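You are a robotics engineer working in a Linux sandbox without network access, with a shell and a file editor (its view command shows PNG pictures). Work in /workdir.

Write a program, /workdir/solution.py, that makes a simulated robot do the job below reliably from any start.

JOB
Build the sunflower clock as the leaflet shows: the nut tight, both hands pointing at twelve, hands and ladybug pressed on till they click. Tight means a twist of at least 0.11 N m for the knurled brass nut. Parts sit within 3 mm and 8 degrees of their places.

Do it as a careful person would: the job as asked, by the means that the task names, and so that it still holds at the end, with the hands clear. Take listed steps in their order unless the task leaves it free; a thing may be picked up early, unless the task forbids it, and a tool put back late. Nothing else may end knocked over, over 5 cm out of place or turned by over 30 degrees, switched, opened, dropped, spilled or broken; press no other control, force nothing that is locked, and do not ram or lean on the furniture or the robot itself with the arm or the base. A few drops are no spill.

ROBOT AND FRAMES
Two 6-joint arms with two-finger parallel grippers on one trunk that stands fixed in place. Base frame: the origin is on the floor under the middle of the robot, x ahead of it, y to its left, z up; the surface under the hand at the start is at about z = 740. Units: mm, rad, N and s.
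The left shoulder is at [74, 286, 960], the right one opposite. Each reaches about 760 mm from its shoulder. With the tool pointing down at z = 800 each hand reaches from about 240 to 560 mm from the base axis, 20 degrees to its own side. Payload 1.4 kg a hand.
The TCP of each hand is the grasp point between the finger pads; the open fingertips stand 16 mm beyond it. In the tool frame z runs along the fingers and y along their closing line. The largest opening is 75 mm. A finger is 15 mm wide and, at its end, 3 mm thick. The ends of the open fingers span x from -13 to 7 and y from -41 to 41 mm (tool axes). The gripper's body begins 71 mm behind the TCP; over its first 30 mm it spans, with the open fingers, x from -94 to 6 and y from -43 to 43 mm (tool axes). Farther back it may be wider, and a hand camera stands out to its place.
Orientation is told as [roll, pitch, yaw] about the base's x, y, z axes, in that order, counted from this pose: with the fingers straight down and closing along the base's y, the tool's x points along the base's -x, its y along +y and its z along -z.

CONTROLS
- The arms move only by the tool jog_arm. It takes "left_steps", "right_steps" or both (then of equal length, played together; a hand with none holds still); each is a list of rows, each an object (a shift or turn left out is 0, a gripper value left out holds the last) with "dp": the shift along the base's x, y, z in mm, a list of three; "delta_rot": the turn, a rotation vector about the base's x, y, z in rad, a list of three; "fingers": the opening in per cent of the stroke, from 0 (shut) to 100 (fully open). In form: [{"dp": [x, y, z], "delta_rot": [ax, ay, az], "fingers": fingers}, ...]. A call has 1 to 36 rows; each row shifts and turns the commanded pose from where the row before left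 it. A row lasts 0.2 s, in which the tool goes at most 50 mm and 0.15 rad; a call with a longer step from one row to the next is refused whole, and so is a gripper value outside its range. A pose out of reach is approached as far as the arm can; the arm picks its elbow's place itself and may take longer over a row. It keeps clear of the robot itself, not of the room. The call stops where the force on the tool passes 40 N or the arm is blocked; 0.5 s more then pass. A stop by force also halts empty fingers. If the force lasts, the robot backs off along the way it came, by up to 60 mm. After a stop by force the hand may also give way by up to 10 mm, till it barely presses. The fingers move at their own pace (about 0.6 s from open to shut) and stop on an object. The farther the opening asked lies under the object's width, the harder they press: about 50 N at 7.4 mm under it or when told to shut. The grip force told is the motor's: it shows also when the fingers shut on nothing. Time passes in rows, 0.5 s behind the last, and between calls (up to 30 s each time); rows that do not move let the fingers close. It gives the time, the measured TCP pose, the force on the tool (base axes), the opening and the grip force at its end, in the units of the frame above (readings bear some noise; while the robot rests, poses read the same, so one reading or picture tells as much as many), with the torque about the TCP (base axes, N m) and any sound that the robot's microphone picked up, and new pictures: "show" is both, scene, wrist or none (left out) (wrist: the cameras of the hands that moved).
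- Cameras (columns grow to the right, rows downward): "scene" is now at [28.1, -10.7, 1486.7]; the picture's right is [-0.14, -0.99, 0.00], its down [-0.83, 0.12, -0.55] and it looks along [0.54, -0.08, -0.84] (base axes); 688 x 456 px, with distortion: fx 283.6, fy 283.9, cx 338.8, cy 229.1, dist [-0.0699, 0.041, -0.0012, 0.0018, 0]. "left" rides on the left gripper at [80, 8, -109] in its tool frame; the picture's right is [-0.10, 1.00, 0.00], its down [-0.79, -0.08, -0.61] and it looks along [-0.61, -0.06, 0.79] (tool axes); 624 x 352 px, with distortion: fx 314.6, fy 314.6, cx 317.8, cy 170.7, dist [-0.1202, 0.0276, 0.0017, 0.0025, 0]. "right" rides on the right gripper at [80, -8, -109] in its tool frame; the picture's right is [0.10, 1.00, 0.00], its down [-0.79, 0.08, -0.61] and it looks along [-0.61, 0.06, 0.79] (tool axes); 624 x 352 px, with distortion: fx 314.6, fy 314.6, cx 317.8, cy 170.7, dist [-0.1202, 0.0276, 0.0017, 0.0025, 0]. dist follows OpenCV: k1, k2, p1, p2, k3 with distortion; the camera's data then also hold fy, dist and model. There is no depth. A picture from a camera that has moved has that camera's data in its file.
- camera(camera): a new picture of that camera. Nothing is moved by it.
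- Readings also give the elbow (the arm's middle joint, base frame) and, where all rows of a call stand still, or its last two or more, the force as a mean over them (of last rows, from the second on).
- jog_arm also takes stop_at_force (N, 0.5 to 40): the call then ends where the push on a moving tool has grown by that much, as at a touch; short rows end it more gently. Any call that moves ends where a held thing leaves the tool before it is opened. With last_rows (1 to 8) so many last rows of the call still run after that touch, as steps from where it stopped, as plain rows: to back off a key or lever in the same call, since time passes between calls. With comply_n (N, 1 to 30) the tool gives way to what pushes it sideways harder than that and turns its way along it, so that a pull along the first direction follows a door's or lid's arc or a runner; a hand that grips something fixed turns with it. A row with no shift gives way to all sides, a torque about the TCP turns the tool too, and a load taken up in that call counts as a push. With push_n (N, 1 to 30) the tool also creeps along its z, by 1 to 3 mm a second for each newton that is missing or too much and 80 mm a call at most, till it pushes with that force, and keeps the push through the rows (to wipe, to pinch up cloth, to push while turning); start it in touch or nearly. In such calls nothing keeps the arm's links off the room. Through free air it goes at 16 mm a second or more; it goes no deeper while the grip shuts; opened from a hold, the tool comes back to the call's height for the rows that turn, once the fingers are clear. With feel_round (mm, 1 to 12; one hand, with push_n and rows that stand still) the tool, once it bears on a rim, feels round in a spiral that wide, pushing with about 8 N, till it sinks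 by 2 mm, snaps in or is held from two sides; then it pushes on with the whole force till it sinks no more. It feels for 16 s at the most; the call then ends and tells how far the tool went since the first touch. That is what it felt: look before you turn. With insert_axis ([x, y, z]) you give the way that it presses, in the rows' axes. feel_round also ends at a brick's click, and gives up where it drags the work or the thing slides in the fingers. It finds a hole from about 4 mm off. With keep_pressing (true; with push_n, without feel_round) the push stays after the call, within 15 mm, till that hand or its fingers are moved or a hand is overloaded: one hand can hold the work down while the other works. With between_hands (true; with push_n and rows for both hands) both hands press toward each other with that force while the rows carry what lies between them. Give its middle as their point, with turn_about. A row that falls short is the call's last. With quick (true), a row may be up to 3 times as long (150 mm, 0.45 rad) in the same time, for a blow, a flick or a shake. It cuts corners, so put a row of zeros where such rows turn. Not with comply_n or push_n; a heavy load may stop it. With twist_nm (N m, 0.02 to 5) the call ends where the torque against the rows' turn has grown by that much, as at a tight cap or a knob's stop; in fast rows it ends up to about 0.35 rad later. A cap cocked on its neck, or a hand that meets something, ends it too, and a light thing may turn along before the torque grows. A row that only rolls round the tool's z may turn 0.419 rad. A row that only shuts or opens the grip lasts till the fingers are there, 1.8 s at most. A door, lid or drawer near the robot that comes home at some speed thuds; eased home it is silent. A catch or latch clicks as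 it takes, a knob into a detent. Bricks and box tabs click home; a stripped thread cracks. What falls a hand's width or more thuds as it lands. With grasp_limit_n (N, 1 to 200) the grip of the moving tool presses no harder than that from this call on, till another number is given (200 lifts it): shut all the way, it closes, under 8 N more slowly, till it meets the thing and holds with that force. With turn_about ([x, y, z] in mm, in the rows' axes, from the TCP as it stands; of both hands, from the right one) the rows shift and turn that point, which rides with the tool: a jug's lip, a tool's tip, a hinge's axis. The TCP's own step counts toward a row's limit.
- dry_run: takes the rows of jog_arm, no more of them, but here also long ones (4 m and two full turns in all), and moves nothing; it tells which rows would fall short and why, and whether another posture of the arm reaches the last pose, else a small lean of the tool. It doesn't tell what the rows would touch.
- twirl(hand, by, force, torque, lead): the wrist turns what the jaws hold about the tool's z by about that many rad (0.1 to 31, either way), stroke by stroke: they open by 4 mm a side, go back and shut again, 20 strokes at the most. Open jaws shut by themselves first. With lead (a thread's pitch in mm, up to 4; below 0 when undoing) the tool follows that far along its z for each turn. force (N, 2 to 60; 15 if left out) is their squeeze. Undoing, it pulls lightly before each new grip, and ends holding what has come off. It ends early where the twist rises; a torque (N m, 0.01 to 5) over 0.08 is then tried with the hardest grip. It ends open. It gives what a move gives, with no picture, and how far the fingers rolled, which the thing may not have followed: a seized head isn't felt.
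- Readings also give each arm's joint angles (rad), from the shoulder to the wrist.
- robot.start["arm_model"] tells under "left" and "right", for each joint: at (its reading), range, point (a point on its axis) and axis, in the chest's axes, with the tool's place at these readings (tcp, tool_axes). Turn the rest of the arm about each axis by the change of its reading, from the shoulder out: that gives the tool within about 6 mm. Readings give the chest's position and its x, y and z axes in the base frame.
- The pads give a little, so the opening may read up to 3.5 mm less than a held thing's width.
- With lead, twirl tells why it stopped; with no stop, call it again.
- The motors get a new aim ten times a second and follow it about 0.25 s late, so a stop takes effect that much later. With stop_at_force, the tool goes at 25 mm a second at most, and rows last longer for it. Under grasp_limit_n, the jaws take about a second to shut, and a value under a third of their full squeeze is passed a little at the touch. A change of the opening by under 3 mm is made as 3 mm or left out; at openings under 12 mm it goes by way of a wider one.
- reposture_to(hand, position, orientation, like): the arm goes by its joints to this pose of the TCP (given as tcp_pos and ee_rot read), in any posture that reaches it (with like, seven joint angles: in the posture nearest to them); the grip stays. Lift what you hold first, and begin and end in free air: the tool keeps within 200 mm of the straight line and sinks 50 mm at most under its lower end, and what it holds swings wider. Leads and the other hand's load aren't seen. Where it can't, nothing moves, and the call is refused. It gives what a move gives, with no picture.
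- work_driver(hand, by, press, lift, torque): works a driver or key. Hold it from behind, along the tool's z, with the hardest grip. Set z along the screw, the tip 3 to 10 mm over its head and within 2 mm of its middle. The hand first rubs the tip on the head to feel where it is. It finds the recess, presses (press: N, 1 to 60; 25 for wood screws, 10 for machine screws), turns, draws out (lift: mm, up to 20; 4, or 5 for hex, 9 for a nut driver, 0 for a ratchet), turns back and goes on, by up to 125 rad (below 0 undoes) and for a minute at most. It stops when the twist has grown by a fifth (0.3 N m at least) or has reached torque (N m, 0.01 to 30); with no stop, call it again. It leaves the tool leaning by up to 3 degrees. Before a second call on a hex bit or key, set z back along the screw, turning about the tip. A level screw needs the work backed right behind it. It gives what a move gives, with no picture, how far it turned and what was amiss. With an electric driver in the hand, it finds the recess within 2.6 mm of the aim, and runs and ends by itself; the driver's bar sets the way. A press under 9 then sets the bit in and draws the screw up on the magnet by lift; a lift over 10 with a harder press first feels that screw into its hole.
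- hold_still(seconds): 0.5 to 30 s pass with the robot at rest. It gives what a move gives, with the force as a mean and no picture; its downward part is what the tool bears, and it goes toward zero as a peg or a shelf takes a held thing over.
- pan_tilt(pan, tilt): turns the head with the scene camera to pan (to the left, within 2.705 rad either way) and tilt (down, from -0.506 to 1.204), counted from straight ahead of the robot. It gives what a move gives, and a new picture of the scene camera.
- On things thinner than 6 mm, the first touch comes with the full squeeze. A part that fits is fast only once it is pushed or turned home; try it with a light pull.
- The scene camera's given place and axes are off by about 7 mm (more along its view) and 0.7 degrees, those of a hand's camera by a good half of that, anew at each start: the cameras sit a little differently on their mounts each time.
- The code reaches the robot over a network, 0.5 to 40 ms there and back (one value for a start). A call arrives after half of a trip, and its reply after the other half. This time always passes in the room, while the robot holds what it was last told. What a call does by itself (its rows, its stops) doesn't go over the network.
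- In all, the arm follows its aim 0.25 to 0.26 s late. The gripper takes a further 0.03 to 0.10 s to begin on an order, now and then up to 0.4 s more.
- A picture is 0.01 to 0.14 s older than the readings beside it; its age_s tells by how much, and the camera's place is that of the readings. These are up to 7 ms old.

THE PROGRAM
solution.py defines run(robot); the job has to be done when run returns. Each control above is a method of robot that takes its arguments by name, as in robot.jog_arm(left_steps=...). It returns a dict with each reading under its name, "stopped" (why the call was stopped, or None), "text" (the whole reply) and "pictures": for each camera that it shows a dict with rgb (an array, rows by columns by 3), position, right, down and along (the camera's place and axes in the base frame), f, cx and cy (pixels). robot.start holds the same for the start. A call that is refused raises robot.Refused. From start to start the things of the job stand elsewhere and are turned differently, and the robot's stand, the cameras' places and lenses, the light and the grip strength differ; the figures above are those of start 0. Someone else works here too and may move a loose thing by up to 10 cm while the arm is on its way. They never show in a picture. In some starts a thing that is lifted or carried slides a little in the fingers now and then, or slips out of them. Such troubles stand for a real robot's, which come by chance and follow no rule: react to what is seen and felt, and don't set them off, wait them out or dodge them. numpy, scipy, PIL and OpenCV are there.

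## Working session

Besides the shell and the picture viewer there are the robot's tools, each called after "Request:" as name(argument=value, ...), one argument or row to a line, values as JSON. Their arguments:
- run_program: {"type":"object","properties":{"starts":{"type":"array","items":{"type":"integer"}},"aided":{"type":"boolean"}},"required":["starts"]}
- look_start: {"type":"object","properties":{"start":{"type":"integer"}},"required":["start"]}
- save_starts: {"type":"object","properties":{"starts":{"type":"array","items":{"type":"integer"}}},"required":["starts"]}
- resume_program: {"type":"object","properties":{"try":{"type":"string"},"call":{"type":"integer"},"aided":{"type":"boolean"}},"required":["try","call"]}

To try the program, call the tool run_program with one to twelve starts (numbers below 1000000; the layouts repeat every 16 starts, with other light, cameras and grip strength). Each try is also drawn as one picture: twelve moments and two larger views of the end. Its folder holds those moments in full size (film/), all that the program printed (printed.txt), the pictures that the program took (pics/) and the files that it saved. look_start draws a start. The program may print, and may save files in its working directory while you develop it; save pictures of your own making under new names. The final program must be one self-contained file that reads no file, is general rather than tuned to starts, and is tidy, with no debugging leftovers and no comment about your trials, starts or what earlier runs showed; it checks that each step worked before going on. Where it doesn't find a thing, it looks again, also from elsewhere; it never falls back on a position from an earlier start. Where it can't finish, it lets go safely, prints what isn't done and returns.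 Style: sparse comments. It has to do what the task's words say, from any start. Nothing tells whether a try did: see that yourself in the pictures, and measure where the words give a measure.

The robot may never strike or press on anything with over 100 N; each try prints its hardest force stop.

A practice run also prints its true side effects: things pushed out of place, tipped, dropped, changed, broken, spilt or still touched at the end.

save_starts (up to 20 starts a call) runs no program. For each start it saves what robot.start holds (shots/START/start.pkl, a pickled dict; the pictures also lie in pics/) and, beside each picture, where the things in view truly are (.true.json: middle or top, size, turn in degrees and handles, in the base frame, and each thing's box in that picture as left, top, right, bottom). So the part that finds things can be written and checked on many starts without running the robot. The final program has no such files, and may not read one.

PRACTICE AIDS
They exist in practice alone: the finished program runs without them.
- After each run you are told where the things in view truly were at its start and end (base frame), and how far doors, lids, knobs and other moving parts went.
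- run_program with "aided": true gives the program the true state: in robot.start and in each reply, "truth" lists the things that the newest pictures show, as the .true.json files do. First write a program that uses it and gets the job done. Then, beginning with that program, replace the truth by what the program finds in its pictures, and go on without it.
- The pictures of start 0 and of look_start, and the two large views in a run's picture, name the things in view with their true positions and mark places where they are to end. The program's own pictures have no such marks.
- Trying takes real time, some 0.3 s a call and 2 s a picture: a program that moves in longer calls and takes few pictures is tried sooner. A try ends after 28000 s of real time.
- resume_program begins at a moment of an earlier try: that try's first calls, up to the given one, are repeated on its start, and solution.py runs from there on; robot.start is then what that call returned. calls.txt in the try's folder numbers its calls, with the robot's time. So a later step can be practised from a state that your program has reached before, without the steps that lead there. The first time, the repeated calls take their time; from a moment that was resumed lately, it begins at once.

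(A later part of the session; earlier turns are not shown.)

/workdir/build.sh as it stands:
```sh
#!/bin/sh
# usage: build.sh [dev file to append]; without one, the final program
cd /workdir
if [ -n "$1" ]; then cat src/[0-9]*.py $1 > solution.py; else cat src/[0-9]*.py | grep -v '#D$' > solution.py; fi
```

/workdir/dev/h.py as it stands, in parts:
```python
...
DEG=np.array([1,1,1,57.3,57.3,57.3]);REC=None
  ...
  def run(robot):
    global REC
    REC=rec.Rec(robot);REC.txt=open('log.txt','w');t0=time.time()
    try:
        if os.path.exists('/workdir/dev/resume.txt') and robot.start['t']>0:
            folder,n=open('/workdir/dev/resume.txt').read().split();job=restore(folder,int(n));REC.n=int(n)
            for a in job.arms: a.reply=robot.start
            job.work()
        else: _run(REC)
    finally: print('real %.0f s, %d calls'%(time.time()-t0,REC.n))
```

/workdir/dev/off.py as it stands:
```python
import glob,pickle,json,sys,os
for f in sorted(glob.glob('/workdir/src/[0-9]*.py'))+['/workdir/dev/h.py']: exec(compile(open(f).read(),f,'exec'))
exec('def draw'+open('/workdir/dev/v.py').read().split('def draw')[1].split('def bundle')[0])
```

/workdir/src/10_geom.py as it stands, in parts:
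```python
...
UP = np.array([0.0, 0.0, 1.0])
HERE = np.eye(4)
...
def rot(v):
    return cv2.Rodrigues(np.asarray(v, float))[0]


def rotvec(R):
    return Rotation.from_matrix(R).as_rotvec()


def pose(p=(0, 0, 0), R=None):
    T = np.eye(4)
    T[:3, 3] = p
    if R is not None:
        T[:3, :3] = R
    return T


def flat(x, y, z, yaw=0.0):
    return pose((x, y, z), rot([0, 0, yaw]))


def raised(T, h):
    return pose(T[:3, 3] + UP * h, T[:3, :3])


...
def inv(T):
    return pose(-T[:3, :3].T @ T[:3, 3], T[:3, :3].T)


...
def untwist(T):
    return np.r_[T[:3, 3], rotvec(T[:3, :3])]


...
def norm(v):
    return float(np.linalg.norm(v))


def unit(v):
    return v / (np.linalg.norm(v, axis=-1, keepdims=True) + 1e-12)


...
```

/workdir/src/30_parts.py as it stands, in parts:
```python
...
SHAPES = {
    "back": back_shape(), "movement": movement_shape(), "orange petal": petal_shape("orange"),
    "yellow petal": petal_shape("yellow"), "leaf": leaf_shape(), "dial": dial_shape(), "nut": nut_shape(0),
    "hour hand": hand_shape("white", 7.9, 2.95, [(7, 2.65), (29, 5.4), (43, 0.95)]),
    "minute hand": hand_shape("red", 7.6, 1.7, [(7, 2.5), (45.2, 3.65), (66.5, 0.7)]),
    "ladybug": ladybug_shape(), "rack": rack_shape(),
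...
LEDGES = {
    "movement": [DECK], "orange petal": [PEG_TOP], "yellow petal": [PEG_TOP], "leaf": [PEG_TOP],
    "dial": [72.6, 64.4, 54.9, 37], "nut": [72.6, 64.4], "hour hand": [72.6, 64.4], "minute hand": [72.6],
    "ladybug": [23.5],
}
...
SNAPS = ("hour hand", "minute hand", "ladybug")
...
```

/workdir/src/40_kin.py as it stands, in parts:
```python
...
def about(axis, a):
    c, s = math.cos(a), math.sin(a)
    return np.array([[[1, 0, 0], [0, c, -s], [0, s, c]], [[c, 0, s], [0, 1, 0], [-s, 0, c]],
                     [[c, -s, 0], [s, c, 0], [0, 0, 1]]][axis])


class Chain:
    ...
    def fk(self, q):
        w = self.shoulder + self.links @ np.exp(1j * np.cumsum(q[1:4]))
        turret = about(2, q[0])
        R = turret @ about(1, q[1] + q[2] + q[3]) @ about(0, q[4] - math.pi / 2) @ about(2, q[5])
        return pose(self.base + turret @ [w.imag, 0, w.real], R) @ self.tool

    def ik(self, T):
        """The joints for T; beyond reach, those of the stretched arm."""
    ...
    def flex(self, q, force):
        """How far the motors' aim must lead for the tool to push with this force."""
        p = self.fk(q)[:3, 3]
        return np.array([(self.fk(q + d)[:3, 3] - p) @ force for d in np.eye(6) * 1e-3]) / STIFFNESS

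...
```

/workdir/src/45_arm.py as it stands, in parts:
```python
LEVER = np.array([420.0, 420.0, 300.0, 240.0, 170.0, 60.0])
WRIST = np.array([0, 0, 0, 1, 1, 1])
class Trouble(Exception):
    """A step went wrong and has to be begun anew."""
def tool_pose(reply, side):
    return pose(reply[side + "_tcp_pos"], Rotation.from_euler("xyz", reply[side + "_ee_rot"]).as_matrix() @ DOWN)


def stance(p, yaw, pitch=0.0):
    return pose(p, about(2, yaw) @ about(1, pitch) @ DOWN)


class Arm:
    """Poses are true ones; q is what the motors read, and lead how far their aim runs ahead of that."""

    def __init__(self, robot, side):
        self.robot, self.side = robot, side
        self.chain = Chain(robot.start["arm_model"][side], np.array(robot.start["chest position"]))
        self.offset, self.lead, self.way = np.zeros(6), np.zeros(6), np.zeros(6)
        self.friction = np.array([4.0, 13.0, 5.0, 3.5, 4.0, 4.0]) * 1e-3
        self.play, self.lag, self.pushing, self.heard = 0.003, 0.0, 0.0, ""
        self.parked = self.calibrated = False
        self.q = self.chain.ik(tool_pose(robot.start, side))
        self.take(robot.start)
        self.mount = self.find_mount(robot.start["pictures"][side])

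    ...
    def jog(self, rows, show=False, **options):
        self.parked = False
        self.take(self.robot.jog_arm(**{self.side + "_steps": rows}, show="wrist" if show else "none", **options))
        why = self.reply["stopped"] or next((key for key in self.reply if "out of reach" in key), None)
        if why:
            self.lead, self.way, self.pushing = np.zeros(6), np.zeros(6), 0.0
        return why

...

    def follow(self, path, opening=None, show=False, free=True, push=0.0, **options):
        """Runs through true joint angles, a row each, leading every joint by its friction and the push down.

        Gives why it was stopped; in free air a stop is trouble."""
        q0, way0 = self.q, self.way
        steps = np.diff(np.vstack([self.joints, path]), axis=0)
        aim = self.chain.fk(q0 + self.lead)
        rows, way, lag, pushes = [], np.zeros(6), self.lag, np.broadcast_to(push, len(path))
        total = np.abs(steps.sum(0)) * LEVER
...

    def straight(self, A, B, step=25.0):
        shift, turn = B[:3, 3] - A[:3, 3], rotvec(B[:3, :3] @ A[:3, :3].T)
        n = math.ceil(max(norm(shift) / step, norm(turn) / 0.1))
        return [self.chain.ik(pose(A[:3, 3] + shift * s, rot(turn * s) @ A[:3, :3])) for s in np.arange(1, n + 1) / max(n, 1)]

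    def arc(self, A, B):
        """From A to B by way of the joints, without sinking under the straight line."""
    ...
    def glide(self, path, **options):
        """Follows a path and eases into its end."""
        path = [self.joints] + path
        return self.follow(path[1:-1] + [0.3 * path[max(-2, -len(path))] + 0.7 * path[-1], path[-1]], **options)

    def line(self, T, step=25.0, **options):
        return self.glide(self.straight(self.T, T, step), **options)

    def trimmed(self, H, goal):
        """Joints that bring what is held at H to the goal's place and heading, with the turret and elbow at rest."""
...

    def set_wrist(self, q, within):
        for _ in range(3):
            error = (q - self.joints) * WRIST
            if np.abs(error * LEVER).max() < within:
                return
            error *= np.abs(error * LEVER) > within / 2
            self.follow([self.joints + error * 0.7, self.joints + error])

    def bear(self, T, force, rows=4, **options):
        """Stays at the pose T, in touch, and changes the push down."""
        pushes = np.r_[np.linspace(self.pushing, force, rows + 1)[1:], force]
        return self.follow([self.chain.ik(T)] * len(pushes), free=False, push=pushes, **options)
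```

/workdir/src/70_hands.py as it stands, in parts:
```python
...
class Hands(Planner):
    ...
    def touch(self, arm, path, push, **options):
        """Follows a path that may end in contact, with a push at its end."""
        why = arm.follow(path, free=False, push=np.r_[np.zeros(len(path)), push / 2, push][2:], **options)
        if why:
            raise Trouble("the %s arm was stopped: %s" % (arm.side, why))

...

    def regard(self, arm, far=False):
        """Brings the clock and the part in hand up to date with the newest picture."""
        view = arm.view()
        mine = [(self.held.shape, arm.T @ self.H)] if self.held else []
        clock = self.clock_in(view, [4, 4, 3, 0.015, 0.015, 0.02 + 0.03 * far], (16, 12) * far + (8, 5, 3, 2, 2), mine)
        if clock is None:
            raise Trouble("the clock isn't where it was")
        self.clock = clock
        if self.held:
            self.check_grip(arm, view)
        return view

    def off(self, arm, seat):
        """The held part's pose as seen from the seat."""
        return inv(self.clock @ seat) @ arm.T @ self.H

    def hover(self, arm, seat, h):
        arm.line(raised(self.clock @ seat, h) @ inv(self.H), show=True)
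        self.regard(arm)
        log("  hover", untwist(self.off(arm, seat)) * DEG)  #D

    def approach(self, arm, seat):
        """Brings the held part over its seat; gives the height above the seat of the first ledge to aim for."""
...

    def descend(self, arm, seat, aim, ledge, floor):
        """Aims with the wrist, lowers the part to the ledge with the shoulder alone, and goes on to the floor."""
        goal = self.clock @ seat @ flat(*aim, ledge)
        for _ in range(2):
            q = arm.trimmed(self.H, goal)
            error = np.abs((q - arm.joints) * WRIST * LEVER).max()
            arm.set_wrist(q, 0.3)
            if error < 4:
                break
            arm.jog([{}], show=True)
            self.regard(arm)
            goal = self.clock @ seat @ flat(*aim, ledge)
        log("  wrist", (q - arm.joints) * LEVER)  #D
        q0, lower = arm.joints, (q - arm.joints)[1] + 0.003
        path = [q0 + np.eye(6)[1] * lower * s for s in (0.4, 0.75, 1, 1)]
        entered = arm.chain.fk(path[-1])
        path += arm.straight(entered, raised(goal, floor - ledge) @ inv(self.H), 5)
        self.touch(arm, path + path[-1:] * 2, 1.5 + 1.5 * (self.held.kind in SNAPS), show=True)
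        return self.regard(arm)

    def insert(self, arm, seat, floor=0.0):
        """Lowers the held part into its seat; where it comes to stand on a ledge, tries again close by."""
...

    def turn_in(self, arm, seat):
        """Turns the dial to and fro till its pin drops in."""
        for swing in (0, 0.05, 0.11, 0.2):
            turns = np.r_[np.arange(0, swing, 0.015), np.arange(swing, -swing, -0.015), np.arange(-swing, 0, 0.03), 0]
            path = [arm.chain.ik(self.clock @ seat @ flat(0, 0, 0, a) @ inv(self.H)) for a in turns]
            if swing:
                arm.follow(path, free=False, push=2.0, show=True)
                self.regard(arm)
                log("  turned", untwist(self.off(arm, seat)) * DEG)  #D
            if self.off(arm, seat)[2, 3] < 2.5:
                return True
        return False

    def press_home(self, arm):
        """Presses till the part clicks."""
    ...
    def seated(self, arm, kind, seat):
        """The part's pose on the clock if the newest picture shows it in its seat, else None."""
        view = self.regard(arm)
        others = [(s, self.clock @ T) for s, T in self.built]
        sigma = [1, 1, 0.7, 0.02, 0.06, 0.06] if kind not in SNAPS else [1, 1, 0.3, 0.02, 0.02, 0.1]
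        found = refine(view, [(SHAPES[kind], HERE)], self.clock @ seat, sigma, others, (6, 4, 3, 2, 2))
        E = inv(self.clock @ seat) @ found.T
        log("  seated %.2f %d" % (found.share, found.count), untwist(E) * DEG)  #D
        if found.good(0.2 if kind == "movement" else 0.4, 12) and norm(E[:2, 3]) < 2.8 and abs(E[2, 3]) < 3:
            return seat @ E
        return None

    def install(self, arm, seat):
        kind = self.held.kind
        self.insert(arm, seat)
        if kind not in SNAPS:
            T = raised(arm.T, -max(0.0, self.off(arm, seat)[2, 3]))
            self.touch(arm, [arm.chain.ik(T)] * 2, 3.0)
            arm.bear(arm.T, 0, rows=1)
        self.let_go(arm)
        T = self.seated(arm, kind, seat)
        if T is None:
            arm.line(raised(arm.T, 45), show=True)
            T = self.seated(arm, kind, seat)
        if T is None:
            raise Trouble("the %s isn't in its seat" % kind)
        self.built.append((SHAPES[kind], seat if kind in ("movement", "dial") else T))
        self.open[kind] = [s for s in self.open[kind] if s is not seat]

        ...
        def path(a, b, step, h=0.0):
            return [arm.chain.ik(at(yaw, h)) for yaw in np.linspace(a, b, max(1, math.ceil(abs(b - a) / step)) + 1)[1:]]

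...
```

```bash
cd /workdir && python - <<'E'
import re
s=open('src/45_arm.py').read()
a=s.index('    def follow(');b=s.index('    def straight(')
new='''    def follow(self, path, opening=None, show=False, free=True, push=0.0, ease=0.0, **options):
        """Runs through true joint angles, a row each, leading every joint by its friction and the push down.

        Gives why it was stopped; in free air a stop is trouble."""
        q0, steps = self.q, np.diff(np.vstack([self.joints, path]), axis=0)
        rest = np.clip(self.chain.ik(self.aim) - q0 - self.centre, -self.friction, self.friction) * (1 - ease) * (not self.pushing)
        rows, way, lag, pushes = [], np.zeros(6), self.lag, np.broadcast_to(push, len(path))
        total, aim = np.abs(steps.sum(0)) * LEVER, self.aim
        for k, goal in enumerate(path):
            ahead = steps[k:k + 3].sum(0)
            way = np.where((np.abs(ahead) * LEVER > 0.3) | ((way == 0) & (total > 0.15)), np.sign(ahead), way)
            lag = way[0] or lag
            wanted = goal - self.offset + np.eye(6)[0] * self.play * lag
            lead = self.centre + np.where(way, way * self.friction, rest) + self.chain.flex(goal, -UP * pushes[k])
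            T = self.chain.fk(np.clip(wanted + lead, self.chain.low, self.chain.high))
            n = math.ceil(max(norm(T[:3, 3] - aim[:3, 3]) / 49, norm(rotvec(T[:3, :3] @ aim[:3, :3].T)) / 0.148, 1))
            for left in range(n, 0, -1):
                dp = ((T[:3, 3] - aim[:3, 3]) / left).round(1)
                turn = (rotvec(T[:3, :3] @ aim[:3, :3].T) / left).round(4)
                aim = pose(aim[:3, 3] + dp, rot(turn) @ aim[:3, :3])
                rows.append({"dp": dp.tolist(), "delta_rot": turn.tolist()})
        if opening is not None:
            rows[0]["fingers"] = min(100.0, opening / 0.75)
        rows += [{}] * show
        for k in range(0, len(rows), 36):
            why = self.jog(rows[k:k + 36], show and k + 36 >= len(rows), **options)
            if why and free:
                raise Trouble("the %s arm was stopped: %s" % (self.side, why))
            if why:
                return why
        self.aim, self.pushing = aim, pushes[-1]
        if free:
            lead = self.chain.ik(aim) - self.q - self.centre
            moved = (self.q - q0) * way > 0.003
            error = lead - np.where(moved, way * self.friction, np.clip(lead, -self.friction, self.friction))
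            self.centre += error * self.doubt
            if self.doubt < 1:
                self.friction = np.clip(self.friction + 0.1 * np.clip(error * way, -0.01, 0.01), 0.001, 0.06)
            self.doubt = 1.0 if self.doubt == 1 and not moved[:4].all() else 0.5
        return None

'''
s=s[:a]+new+s[b:]
s=s.replace("self.offset, self.lead, self.way = np.zeros(6), np.zeros(6), np.zeros(6)","self.aim, self.doubt = tool_pose(robot.start, side), 0.5\n        self.offset, self.centre = np.zeros(6), np.zeros(6)")
s=s.replace("self.lead, self.way, self.pushing = np.zeros(6), np.zeros(6), 0.0","self.aim, self.doubt, self.pushing = self.chain.fk(self.q + self.centre), 1.0, 0.0")
s=s.replace("[4.0, 13.0, 5.0, 3.5, 4.0, 4.0]","[4.0, 14.0, 7.0, 5.0, 4.0, 4.0]")
open('src/45_arm.py','w').write(s)
E
cat > dev/e3.py <<'E'
import sys;sys.path.insert(0,'/workdir/dev');import rec
np.set_printoptions(precision=2,suppress=True,linewidth=200)
def log(*a): pass
def snapshot(j): pass
def run(robot):
    robot=rec.Rec(robot)
    A=Arm(robot,'right');f=open('log.txt','w');rng=np.random.default_rng(1)
    def P(*a): print(*a,file=f,flush=True)
    b=-0.8;B=about(2,b)
    A.glide(A.arc(A.T,stance(A.chain.base+B@[300,0,930],b)))
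    for r in (455,390):
        E=stance(A.chain.base+B@[r,0,795],b,0);A.line(raised(E,20));P('at',A.q)
        res={v:[] for v in ('keep','centre','full','none')}
        for trial in range(10):
            for v in res:
                G=pose(B@np.r_[rng.uniform(-2,2,2),0])@E;n0=robot.n
                A.follow([A.chain.ik(pose(B@np.r_[rng.uniform(-2,2,2),11])@E)])
                A.follow([A.chain.ik(raised(G,5)),A.chain.ik(raised(G,3.5))]);e0=B.T@(A.T-G)[:3,3];ease=1.0*(v=='centre')
                if v in('keep','centre'):
                    for k in range(4):
                        q=A.trimmed(HERE,G);e=(q-A.joints)*WRIST
                        if np.abs(e*LEVER).max()<0.45: break
                        A.follow([A.joints+e*(np.abs(e*LEVER)>0.25)],ease=ease)
                    T0=A.T;q=A.trimmed(HERE,G);A.follow([A.joints+np.eye(6)[1]*(max(0,(q-A.joints)[1])+0.005)],ease=ease)
                else:
                    for k in range(4*(v=='full')):
                        e=(G-A.T)[:3,3]
                        if norm(e[:2])<0.55: break
                        A.follow([A.chain.ik(pose(e*[1,1,0])@A.T)])
                    T0=A.T;A.follow([A.chain.ik(pose((G-A.T)[:3,3]-UP*z)@A.T) for z in (0,2)])
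                a,c=B.T@(T0-G)[:3,3],B.T@(A.T-G)[:3,3]
                x=c+[0.4*(v in('keep','centre')),0,1]*np.array(-c[2])
                res[v].append(np.r_[x[:2],c[2],robot.n-n0,e0]);P(v,res[v][-1],a)
        for v in res:
            x=np.array(res[v]);P('==',r,v,'mean',x.mean(0),'sd',x.std(0),'hit',(np.hypot(x[:,0],x[:,1])<0.8).mean())
        P('friction',A.friction*1e3,'centre',A.centre*1e3)
E
./build.sh dev/e3.py
```

```text
(no output)
```

Request:
run_program(
  starts=[4],
  aided=true,
)

```text
start 4: the program ran to its end; ended at 328 s after 404 calls; force stops 0; side effects: none; picture: runs/027_start4/film.png
truly, at the start (base frame, mm): green clock back middle [377.0, -47.0, 758.0], turned -88.0 degrees; black clock movement middle [440.0, -216.0, 772.0], turned -123.0 degrees; orange petal middle [254.0, 196.0, 747.0], turned -89.0 degrees; yellow petal middle [380.0, 326.0, 747.0], turned 63.0 degrees; yellow petal middle [483.0, 350.0, 747.0], turned -170.0 degrees; orange petal middle [287.0, 393.0, 747.0], turned -110.0 degrees; yellow petal middle [312.0, 303.0, 747.0], turned 101.0 degrees; yellow petal middle [324.0, 495.0, 747.0], turned 34.0 degrees; orange petal middle [389.0, 104.0, 747.0], turned 30.0 degrees; yellow petal middle [558.0, 475.0, 747.0], turned 78.0 degrees; orange petal middle [509.0, 241.0, 747.0], turned -131.0 degrees; yellow petal middle [364.0, 215.0, 747.0], turned 22.0 degrees; yellow petal middle [561.0, 154.0, 747.0], turned 20.0 degrees; brown clock dial middle [521.0, -382.0, 771.0], turned -91.0 degrees; green leaf middle [266.0, -247.0, 747.0], turned 80.0 degrees; green leaf middle [357.0, -190.0, 747.0], turned -94.0 degrees
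truly, at the end (base frame, mm): green clock back middle [377.0, -47.0, 758.0], turned -88.0 degrees; black clock movement middle [440.0, -216.0, 772.0], turned -123.0 degrees; orange petal middle [254.0, 196.0, 747.0], turned -89.0 degrees; yellow petal middle [380.0, 326.0, 747.0], turned 63.0 degrees; yellow petal middle [483.0, 350.0, 747.0], turned -170.0 degrees; orange petal middle [287.0, 393.0, 747.0], turned -110.0 degrees; yellow petal middle [312.0, 303.0, 747.0], turned 101.0 degrees; yellow petal middle [324.0, 495.0, 747.0], turned 34.0 degrees; orange petal middle [389.0, 104.0, 747.0], turned 30.0 degrees; yellow petal middle [558.0, 475.0, 747.0], turned 78.0 degrees; orange petal middle [509.0, 241.0, 747.0], turned -131.0 degrees; yellow petal middle [364.0, 215.0, 747.0], turned 22.0 degrees; yellow petal middle [561.0, 154.0, 747.0], turned 20.0 degrees; brown clock dial middle [521.0, -382.0, 771.0], turned -91.0 degrees; green leaf middle [266.0, -247.0, 747.0], turned 80.0 degrees; green leaf middle [357.0, -190.0, 747.0], turned -94.0 degrees
```

```bash
cd /workdir && cat runs/027*/log.txt
```

```text
at [-0.8   1.04  0.91  1.19  1.57  0.  ]
keep [-0.09 -0.07  0.2   5.   -2.    0.27  2.8 ] [-0.01 -0.13  0.6 ]
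centre [ 1.07 -0.33 -0.4   7.   -0.77 -0.06  0.7 ] [ 0.11 -0.28  2.  ]
full [-0.76 -0.05 -4.6   7.    1.76  0.39  3.1 ] [ 1.23 -0.35 -2.5 ]
none [-1.13  0.92 -2.1   3.    0.88 -1.46  5.6 ] [ 0.88 -1.46  5.6 ]
keep [ 0.31  0.18 -1.2   5.   -0.45 -0.37  0.1 ] [-0.04  0.2  -0.  ]
centre [ 2.05 -0.22 -2.5   7.    0.59  0.01  7.8 ] [ 5.36 -0.51 10.5 ]
full [-2.36 -0.36 -4.4   7.    1.71  2.23  2.6 ] [-1.05 -0.44  4.7 ]
none [-1.16  0.05 -2.1   3.    0.7  -1.49  3.3 ] [ 0.7  -1.49  3.3 ]
keep [-1.33 -0.29 -5.5   4.    0.41  1.05  1.7 ] [-0.28 -0.09  0.2 ]
centre [ 0.13 -0.31 -1.4   5.   -1.85 -0.25  0.9 ] [ 0.28 -0.11 -0.5 ]
full [-0.42 -0.05 -1.6   3.    0.1   0.48  4.3 ] [0.1  0.48 4.3 ]
none [ 1.38 -0.31 -1.1   3.    0.59 -1.26  3.9 ] [ 0.59 -1.26  3.9 ]
keep [-0.37  0.1  -2.8   7.    0.87 -1.62  2.3 ] [0.2  0.13 0.3 ]
centre [-0.3  -0.09 -4.    7.    1.28 -0.81  7.  ] [ 1.71 -0.43  4.6 ]
full [-0.19  0.45 -2.4   3.   -0.32 -0.25  0.1 ] [-0.32 -0.25  0.1 ]
none [-0.42 -1.04 -3.9   3.    1.91 -1.81  4.4 ] [ 1.91 -1.81  4.4 ]
keep [ 0.13 -0.4  -5.5   5.    0.87  0.93  3.8 ] [ 0.18 -0.25  0.6 ]
centre [ 0.06 -0.11 -1.5   6.    1.49  0.7   6.4 ] [2.01 0.12 6.7 ]
full [-1.04  0.79 -5.7   5.   -2.18 -0.53  0.8 ] [-0.18  0.09 -2.1 ]
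none [-0.39 -1.58 -2.8   3.    0.57 -0.01  4.8 ] [ 0.57 -0.01  4.8 ]
keep [ 0.89  0.32 -3.3   7.   -2.21  0.48  1.8 ] [ 0.36  0.44 -0.2 ]
centre [-0.68 -0.24 -1.4   5.    0.59 -1.1   4.5 ] [ 1.31 -0.27  4.3 ]
full [ 0.21 -0.3  -3.    5.   -2.91  0.17 -1.4 ] [-0.31 -0.32  0.5 ]
none [-1.78 -0.66 -4.5   3.   -1.02  0.41  5.1 ] [-1.02  0.41  5.1 ]
keep [-0.4  -0.07 -3.6   4.    0.4   1.76  2.1 ] [-0.42 -0.05 -0.5 ]
centre [ 0.26 -0.04 -2.9   7.    1.77 -1.5   4.3 ] [ 2.93 -0.11  6.4 ]
full [-0.91  0.75 -2.3   3.    0.17 -0.29  2.7 ] [ 0.17 -0.29  2.7 ]
none [ 1.61  0.76 -2.9   3.    0.7  -1.31  3.2 ] [ 0.7  -1.31  3.2 ]
keep [ 0.18  0.11 -2.7   6.    2.15 -1.06  5.1 ] [1.22 0.12 2.  ]
centre [ 1.77 -0.24 -0.3   4.   -2.48 -0.2   1.8 ] [ 1.51 -0.29  3.2 ]
full [-0.75 -0.99 -3.3   4.   -2.15  0.72 -1.1 ] [ 0.43  0.09 -1.7 ]
none [-1.82  0.29 -1.    3.   -0.23  0.29  3.1 ] [-0.23  0.29  3.1 ]
keep [-1.56  0.41 -3.6   5.    2.54 -0.91  4.5 ] [1.46 0.05 4.3 ]
centre [-0.38 -0.2   2.6   7.    0.75  1.95  4.  ] [ 0.15 -0.64  4.  ]
full [-0.99 -0.36 -2.5   5.   -1.56  0.62  4.  ] [-0.39 -0.31  2.  ]
none [-1.06 -1.76 -3.4   3.    1.25 -1.78  5.  ] [ 1.25 -1.78  5.  ]
keep [-0.88  0.64 -5.2   7.    0.09 -0.1   3.3 ] [-0.62  0.03  0.8 ]
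centre [ 0.61 -0.54 -1.2   7.   -0.54 -0.57  4.  ] [ 2.6  -0.21  6.7 ]
full [-0.27 -0.01 -1.8   3.    0.12 -0.32  3.  ] [ 0.12 -0.32  3.  ]
none [-0.34 -0.27 -0.9   3.    1.21 -0.12  4.3 ] [ 1.21 -0.12  4.3 ]
== 455 keep mean [-0.31  0.09 -3.32  5.5   0.27  0.04  2.75] sd [0.72 0.3  1.75 1.12 1.46 1.   1.4 ] hit 0.6
== 455 centre mean [ 0.46 -0.23 -1.3   6.2   0.08 -0.18  4.14] sd [0.87 0.14 1.68 1.08 1.37 0.92 2.34] hit 0.6
== 455 full mean [-0.75 -0.01 -3.16  4.5  -0.53  0.32  1.81] sd [0.66 0.52 1.27 1.5  1.54 0.76 1.95] hit 0.5
== 455 none mean [-0.51 -0.36 -2.47  3.    0.66 -0.85  4.27] sd [1.12 0.87 1.19 0.   0.77 0.84 0.83] hit 0.1
friction [ 4.91 16.95  4.73  1.95  4.08  3.05] centre [-0.35  0.22 -9.84  4.82  2.09  0.39]
at [-0.8   0.75  1.45  0.94  1.57 -0.  ]
keep [-0.56  0.05 -4.1   7.   -1.71  0.27  1.4 ] [ 0.13  0.19 -1.1 ]
centre [ 0.06  0.01 -2.3   7.    2.31 -1.1   5.7 ] [ 2.89 -0.02  6.5 ]
full [-0.86  0.   -2.3   7.    1.24  0.17  2.5 ] [0.81 0.16 5.8 ]
none [-0.14  0.27 -0.7   3.   -0.37 -1.21  2.  ] [-0.37 -1.21  2.  ]
keep [-2.2  -0.16 -4.7   7.    0.79  0.37  3.9 ] [-1.61  0.2  -0.5 ]
centre [-1.06 -0.16 -0.1   7.   -0.24 -0.74  3.1 ] [ 0.87 -0.47  1.9 ]
full [ 0.28 -0.23 -2.    5.   -1.97  1.16  3.  ] [-0.    0.05  1.9 ]
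none [ 0.36  0.59 -1.6   3.    1.22 -0.68  2.1 ] [ 1.22 -0.68  2.1 ]
keep [ 0.23  0.64 -0.5   7.    0.04 -0.48  3.7 ] [0.04 0.63 1.4 ]
centre [-0.22 -0.23 -2.    7.    0.5  -1.39  3.6 ] [ 2.3  -0.26  3.5 ]
full [ 0.09 -1.1  -1.8   6.   -0.41 -0.61  4.6 ] [0.21 0.04 4.7 ]
none [-0.8   0.43 -3.1   3.    0.51  0.86  2.5 ] [0.51 0.86 2.5 ]
keep [ 0.61 -0.31 -4.6   6.    1.81  0.42  4.8 ] [ 0.68 -0.02  1.9 ]
centre [-0.18  0.35 -0.5   6.    1.98 -0.63  5.  ] [1.81 0.37 5.  ]
full [ 0.64  0.25 -1.7   4.   -0.69 -0.7   3.3 ] [-0.18  0.24  2.8 ]
none [ 0.16  0.09 -0.5   3.   -0.58  0.86  1.5 ] [-0.58  0.86  1.5 ]
keep [-0.06  0.15 -1.8   7.   -0.63 -0.61  2.6 ] [-0.14  0.13  0.4 ]
centre [-0.36  0.1  -4.9   5.    1.16  0.16  5.8 ] [ 2.14 -0.25  5.8 ]
full [ 2.07 -2.07 -0.2   4.    0.94  0.44  1.9 ] [0.47 0.16 1.1 ]
none [ 0.99 -0.16 -2.    3.   -1.55 -0.33  2.1 ] [-1.55 -0.33  2.1 ]
keep [ 0.72  0.27 -0.9   4.   -2.32 -0.42  2.1 ] [ 0.3  -0.16  0.9 ]
centre [ 1.17 -1.14 -0.8   7.   -0.04  1.14  3.4 ] [ 2.69 -1.14  3.2 ]
full [-0.7   0.32 -1.7   7.    1.5  -0.43  5.1 ] [-0.68 -1.1   3.5 ]
none [-1.43  0.3  -3.3   3.    0.98  0.04  4.1 ] [0.98 0.04 4.1 ]
keep [ 1.58  0.61 -3.8   7.   -0.84 -0.63  2.5 ] [ 1.83  0.26 -0.2 ]
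centre [ 0.21  0.06 -3.7   7.    0.68  0.8   5.5 ] [2.55 0.07 4.9 ]
full [ 0.82  0.86 -1.9   4.   -2.23 -0.24  0.8 ] [ 0.34 -0.07  1.1 ]
none [-0.37 -0.05 -2.2   3.   -2.88 -0.22  2.4 ] [-2.88 -0.22  2.4 ]
keep [-0.34 -0.04 -2.9   4.   -0.36 -0.87  2.3 ] [ 0.2  -0.25  0.9 ]
centre [ 0.04  0.17  0.2   4.   -2.5   0.21  1.7 ] [0.62 0.01 1.7 ]
full [-1.35 -0.65 -3.9   7.   -1.2  -1.07  2.7 ] [ 2.67 -0.09  3.4 ]
none [-1.93 -0.44 -2.5   3.    2.16  0.05  3.8 ] [2.16 0.05 3.8 ]
keep [-2.01  0.05 -2.9   7.    1.48  1.23  4.9 ] [-0.27  0.29  0.7 ]
centre [ 1.45 -0.6  -2.1   5.   -0.31 -0.54  3.8 ] [ 2.59 -0.29  4.8 ]
full [ 0.82  0.33 -0.8   5.   -1.95 -1.12  1.5 ] [0.02 0.46 3.5 ]
none [ 0.27  0.18 -1.2   3.    0.42  0.15  3.  ] [0.42 0.15 3.  ]
keep [-0.13  0.25 -2.3   7.    0.65  0.12  3.2 ] [1.28 0.2  0.1 ]
centre [ 0.2   0.15 -0.9   5.   -1.15  0.23  3.7 ] [1.45 0.2  3.1 ]
full [-1.13  1.27 -3.8   7.    1.54  0.19  3.4 ] [-0.47  0.08  4.4 ]
none [-1.03  0.15 -2.1   3.   -0.32 -0.41  2.7 ] [-0.32 -0.41  2.7 ]
== 390 keep mean [-0.22  0.15 -2.85  6.3  -0.11 -0.06  3.14] sd [1.11 0.29 1.4  1.19 1.26 0.62 1.11] hit 0.7
== 390 centre mean [ 0.13 -0.13 -1.71  6.    0.24 -0.19  4.13] sd [0.69 0.42 1.55 1.1  1.36 0.78 1.26] hit 0.7
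== 390 full mean [ 0.07 -0.1  -2.01  5.6  -0.32 -0.22  2.88] sd [1.02 0.92 1.09 1.28 1.44 0.68 1.25] hit 0.3
== 390 none mean [-0.39  0.13 -1.92  3.   -0.04 -0.09  2.62] sd [0.86 0.28 0.89 0.   1.37 0.61 0.77] hit 0.5
friction [ 5.15 16.51  4.49  1.83  3.26  2.47] centre [ 0.97 -8.69  7.59 -4.77 -1.78  2.89]
```

```bash
cd /workdir && python - <<'E'
s=open('src/45_arm.py').read()
s=s.replace('''free=True, push=0.0, ease=0.0, **options):''','''free=True, push=0.0, **options):''')
s=s.replace('''        rest = np.clip(self.chain.ik(self.aim) - q0 - self.centre, -self.friction, self.friction) * (1 - ease) * (not self.pushing)
''','')
s=s.replace("self.centre + np.where(way, way * self.friction, rest) + self.chain.flex(goal, -UP * pushes[k])","self.centre + way * self.friction + (self.chain.flex(goal, -UP * pushes[k]) if pushes[k] else 0)")
s=s.replace("[4.0, 14.0, 7.0, 5.0, 4.0, 4.0]","[4.5, 14.0, 5.0, 3.0, 4.0, 3.5]")
s=s.replace('''    """Poses are true ones; q is what the motors read, and lead how far their aim runs ahead of that."""''','''    """Poses are true ones; q is what the motors read. Their aim leads that by centre, give or take the friction."""''')
a=s.index('    def set_wrist(');b=s.index('    def bear(')
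s=s[:a]+'''    def aim_at(self, H, goal, within):
        """Sets the wrist so that the shoulder alone will lower what is held at H to the goal; gives that last turn."""
        for _ in range(5):
            error = self.trimmed(H, goal) - self.joints
            reach = np.abs(error * WRIST * LEVER)
            if reach.max() < within:
                break
            self.follow([self.joints + error * (reach > within / 2)])
        return max(0.0, (self.trimmed(H, goal) - self.joints)[1])

'''+s[b:]
open('src/45_arm.py','w').write(s)

s=open('src/70_hands.py').read()
a=s.index('    def descend(');b=s.index('    def turn_in(')
s=s[:a]+'''    def sink(self, arm, seat, level, push=0.0):
        """Lowers the part straight toward a height above its seat; gives the height that it gets to."""
        path = arm.straight(arm.T, raised(arm.T, min(-0.5, level - self.off(arm, seat)[2, 3])), 5)
        self.touch(arm, path + path[-1:] * bool(push), push)
        return self.off(arm, seat)[2, 3]

    def descend(self, arm, seat, aim, ledges, floor):
        """Lowers the part gently past the ledges; gives the one that it comes to stand on and where, or None."""
        within = 0.45 if self.held.kind in SNAPS else 0.7
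        turn = arm.aim_at(self.H, self.clock @ seat @ flat(*aim, ledges[0]), within)
        self.touch(arm, [arm.joints + np.eye(6)[1] * (turn + 0.004)], 0)
        log("  aimed", untwist(self.off(arm, seat)) * DEG)  #D
        for ledge in ledges:
            height = self.sink(arm, seat, ledge - 3.5)
            stood = self.off(arm, seat)[:3, 3]
            if height > ledge - 2.5 and self.sink(arm, seat, ledge - 1, 3.0) > ledge - 3.3:
                return ledge, stood
        height = self.sink(arm, seat, floor, 2.5)
        ledge = min(ledges + [floor + (self.held.kind in SNAPS)], key=lambda z: abs(z - height))
        return (ledge if ledge in ledges else None), stood

    def insert(self, arm, seat, floor=0.0):
        """Lowers the held part into its seat; where it comes to stand on a ledge, tries again close by."""
        kind = self.held.kind
        first, ledges = self.approach(arm, seat), [z - seat[2, 3] for z in LEDGES[kind]]
        spots = np.array(list(itertools.product(np.arange(-3, 3.1, 0.25), repeat=2)))
        close = np.linalg.norm(spots[:, None] - spots, axis=2) < 0.75
        sight = unit(inv(self.clock @ seat)[:2, :3] @ (arm.T @ arm.mount)[:3, 2])
        chance = np.exp(-0.5 * (spots @ sight) ** 2 - (spots @ [-sight[1], sight[0]]) ** 2)
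        for _ in range(20):
            arm.heard = ""
            ledge, stood = self.descend(arm, seat, spots[(close @ chance).argmax()], [z for z in ledges if z <= first], floor)
            log("  landed", ledge, stood, untwist(self.off(arm, seat)) * DEG, arm.reply[arm.side + "_contact_force"], arm.heard)  #D
            if kind == "dial" and ledge in (None, ledges[-1]):
                if self.turn_in(arm, seat):
                    return
            elif ledge is None and (kind not in SNAPS or self.press_home(arm)):
                return
            elif ledge is not None:
                first = min(ledges, key=lambda z: abs(z - stood[2]))
                T = arm.T @ self.H
                ray = (T - arm.T @ arm.mount)[:3, 3]
                self.H = inv(arm.T) @ pose(ray * np.clip(0.5 * (first - stood[2]), -2, 2) / ray[2]) @ T
            chance *= np.where(np.linalg.norm(spots - stood[:2], axis=1) < 0.75, 0.25, 1)
            arm.bear(arm.T, 0, rows=1)
            self.hover(arm, seat, first + 5)
        raise Trouble("the %s doesn't go into its seat" % kind)

'''+s[b:]
s=s.replace('''    def regard(self, arm, far=False):
        """Brings the clock and the part in hand up to date with the newest picture."""
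        view = arm.view()
        mine = [(self.held.shape, arm.T @ self.H)] if self.held else []
''','''    def regard(self, arm, far=False, others=()):
        """Brings the clock and the part in hand up to date with the newest picture."""
        view = arm.view()
        mine = [(self.held.shape, arm.T @ self.H)] if self.held else others
''')
s=s.replace('''        view = self.regard(arm)
        others = [(s, self.clock @ T) for s, T in self.built]
''','''        view = self.regard(arm, others=[(SHAPES[kind], self.clock @ seat)])
        others = [(s, self.clock @ T) for s, T in self.built]
''')
s=s.replace('''        if kind not in SNAPS:
            T = raised(arm.T, -max(0.0, self.off(arm, seat)[2, 3]))
            self.touch(arm, [arm.chain.ik(T)] * 2, 3.0)
            arm.bear(arm.T, 0, rows=1)
''','''        if kind not in SNAPS:
            self.sink(arm, seat, 0, 4.0)
            arm.bear(arm.T, 0, rows=1)
''')
open('src/70_hands.py','w').write(s)

s=open('dev/h.py').read()
s=s.replace("for a in job.arms: a.reply=robot.start","""for a in job.arms:
                a.reply=robot.start
                if not hasattr(a,'aim'): a.aim,a.centre,a.doubt=a.chain.fk(a.q+a.lead),np.zeros(6),1.0""")
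open('dev/h.py','w').write(s)
E
echo "/workdir/runs/021_start4 321" > dev/resume.txt; ./build.sh dev/h.py; tail -30 runs/021_start4/log.txt | cut -c1-170
```

```text
[321]    clock 0.56 383 [ 0.3 -0.3  0.1 -0.5 -0.4  0. ]
[321]   seated 0.77 68 [-1.4 -0.2 -0.5  0.4  1.9  0.2]
[321] PLAN dial [ 513.2 -376.4] ('right', 0.0, 1.05) seat [0. 0.] via None
[322]    dial lead 0.24
[322]    dial 1.00 145 [  6.7 -10.6   0.3  -0.5   0.2  -0.5]
[323]    dial lead 0.31
[323]    dial 1.00 132 [ 0.1 -0.1 -0.3 -0.1 -0.1 -0.1]
[324]    miss [ 0.3  1.1  0.5 -0.1  0.1  0. ]
[325]    dial lead 0.31
[325]    dial 0.93 119 [ 0.2  0.4  0.4  0.3 -0.2  0.5]
[326]    clock 0.83 62 [-0.8 -3.7  0.1  0.  -0.2  0.1]
[326]    dial lead 0.32
[326]    dial 0.92 118 [-0.  -0.  -0.  -0.  -0.1 -0.5]
[326]   over [-0.  10.5 60.2  0.6  0.6  0.2]
[327]    clock 0.70 89 [ 0.8  0.7 -0.3 -0.1  0.6  0.4]
[327]    dial lead 0.33
[327]    dial 0.93 120 [ 0.   0.1 -0.  -0.1 -0.  -0.4]
[327]   hover [-1.8 -4.6 44.4 -0.4 -0.4 -0.5]
[328]    clock 0.71 87 [-0.9 -0.3 -0.3 -0.4  0.4 -0.1]
[328]    dial lead 0.33
[328]    dial 0.93 120 [ 0.  -0.  -0.   0.  -0.  -0.3]
[328]   hover [ 2.8 -0.7 34.7  0.8 -1.3 -0.2]
[330]   wrist [ 0.   9.9 -5.5 -0.1 -0.2  0.3]
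[331]    clock 0.63 150 [ 1.   1.2 -0.2  0.6 -1.  -0.3]
[331]    dial lead 0.32
[331]    dial 0.76 93 [ 0.1  0.3  0.1  0.9 -0.8 -0.5]
[331]    SLID 1.5 px
[331]   landed [-0.5 -1.5  2.3  0.1  0.3 -0.2] [0.4, 0.7, 3.4] 
[335]    clock 0.31 264 [-0.3 -0.5  0.4  0.5  0.8  0.2]
[335] TROUBLE the clock isn't where it was
```

Request:
resume_program(
  try="021_start4",
  call=321,
  aided=true,
)

```text
start 4: the program ran to its end; ended at 948 s after 185 calls; force stops 0; side effects: none; picture: runs/028_start4/film.png
truly, at the start (base frame, mm): green clock back middle [377.0, -47.0, 758.0], turned -88.0 degrees; black clock movement middle [440.0, -216.0, 772.0], turned -123.0 degrees; orange petal middle [254.0, 196.0, 747.0], turned -89.0 degrees; yellow petal middle [380.0, 326.0, 747.0], turned 63.0 degrees; yellow petal middle [483.0, 350.0, 747.0], turned -170.0 degrees; orange petal middle [287.0, 393.0, 747.0], turned -110.0 degrees; yellow petal middle [312.0, 303.0, 747.0], turned 101.0 degrees; yellow petal middle [324.0, 495.0, 747.0], turned 34.0 degrees; orange petal middle [389.0, 104.0, 747.0], turned 30.0 degrees; yellow petal middle [558.0, 475.0, 747.0], turned 78.0 degrees; orange petal middle [509.0, 241.0, 747.0], turned -131.0 degrees; yellow petal middle [364.0, 215.0, 747.0], turned 22.0 degrees; yellow petal middle [561.0, 154.0, 747.0], turned 20.0 degrees; brown clock dial middle [521.0, -382.0, 771.0], turned -91.0 degrees; green leaf middle [266.0, -247.0, 747.0], turned 80.0 degrees; green leaf middle [357.0, -190.0, 747.0], turned -94.0 degrees
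truly, at the end (base frame, mm): green clock back middle [375.0, -49.0, 758.0], turned -87.0 degrees; black clock movement middle [424.0, -47.0, 780.0], turned -88.0 degrees; orange petal middle [429.0, -135.0, 763.0], turned -87.0 degrees; yellow petal middle [499.0, 2.0, 763.0], turned 33.0 degrees; yellow petal middle [376.0, 28.0, 763.0], turned 123.0 degrees; orange petal middle [420.0, 42.0, 763.0], turned 93.0 degrees; yellow petal middle [384.0, -125.0, 763.0], turned -117.0 degrees; yellow petal middle [464.0, 33.0, 763.0], turned 65.0 degrees; orange petal middle [513.0, -41.0, 763.0], turned 3.0 degrees; yellow petal middle [473.0, -121.0, 763.0], turned -57.0 degrees; yellow petal middle [345.0, -6.0, 763.0], turned 153.0 degrees; orange petal middle [335.0, -51.0, 763.0], turned -178.0 degrees; yellow petal middle [350.0, -95.0, 763.0], turned -147.0 degrees; yellow petal middle [504.0, -87.0, 763.0], turned -27.0 degrees; brown clock dial middle [424.0, -47.0, 778.0], turned -86.0 degrees; green leaf middle [281.0, -97.0, 762.0], turned -87.0 degrees
real 1138 s, 506 calls
```

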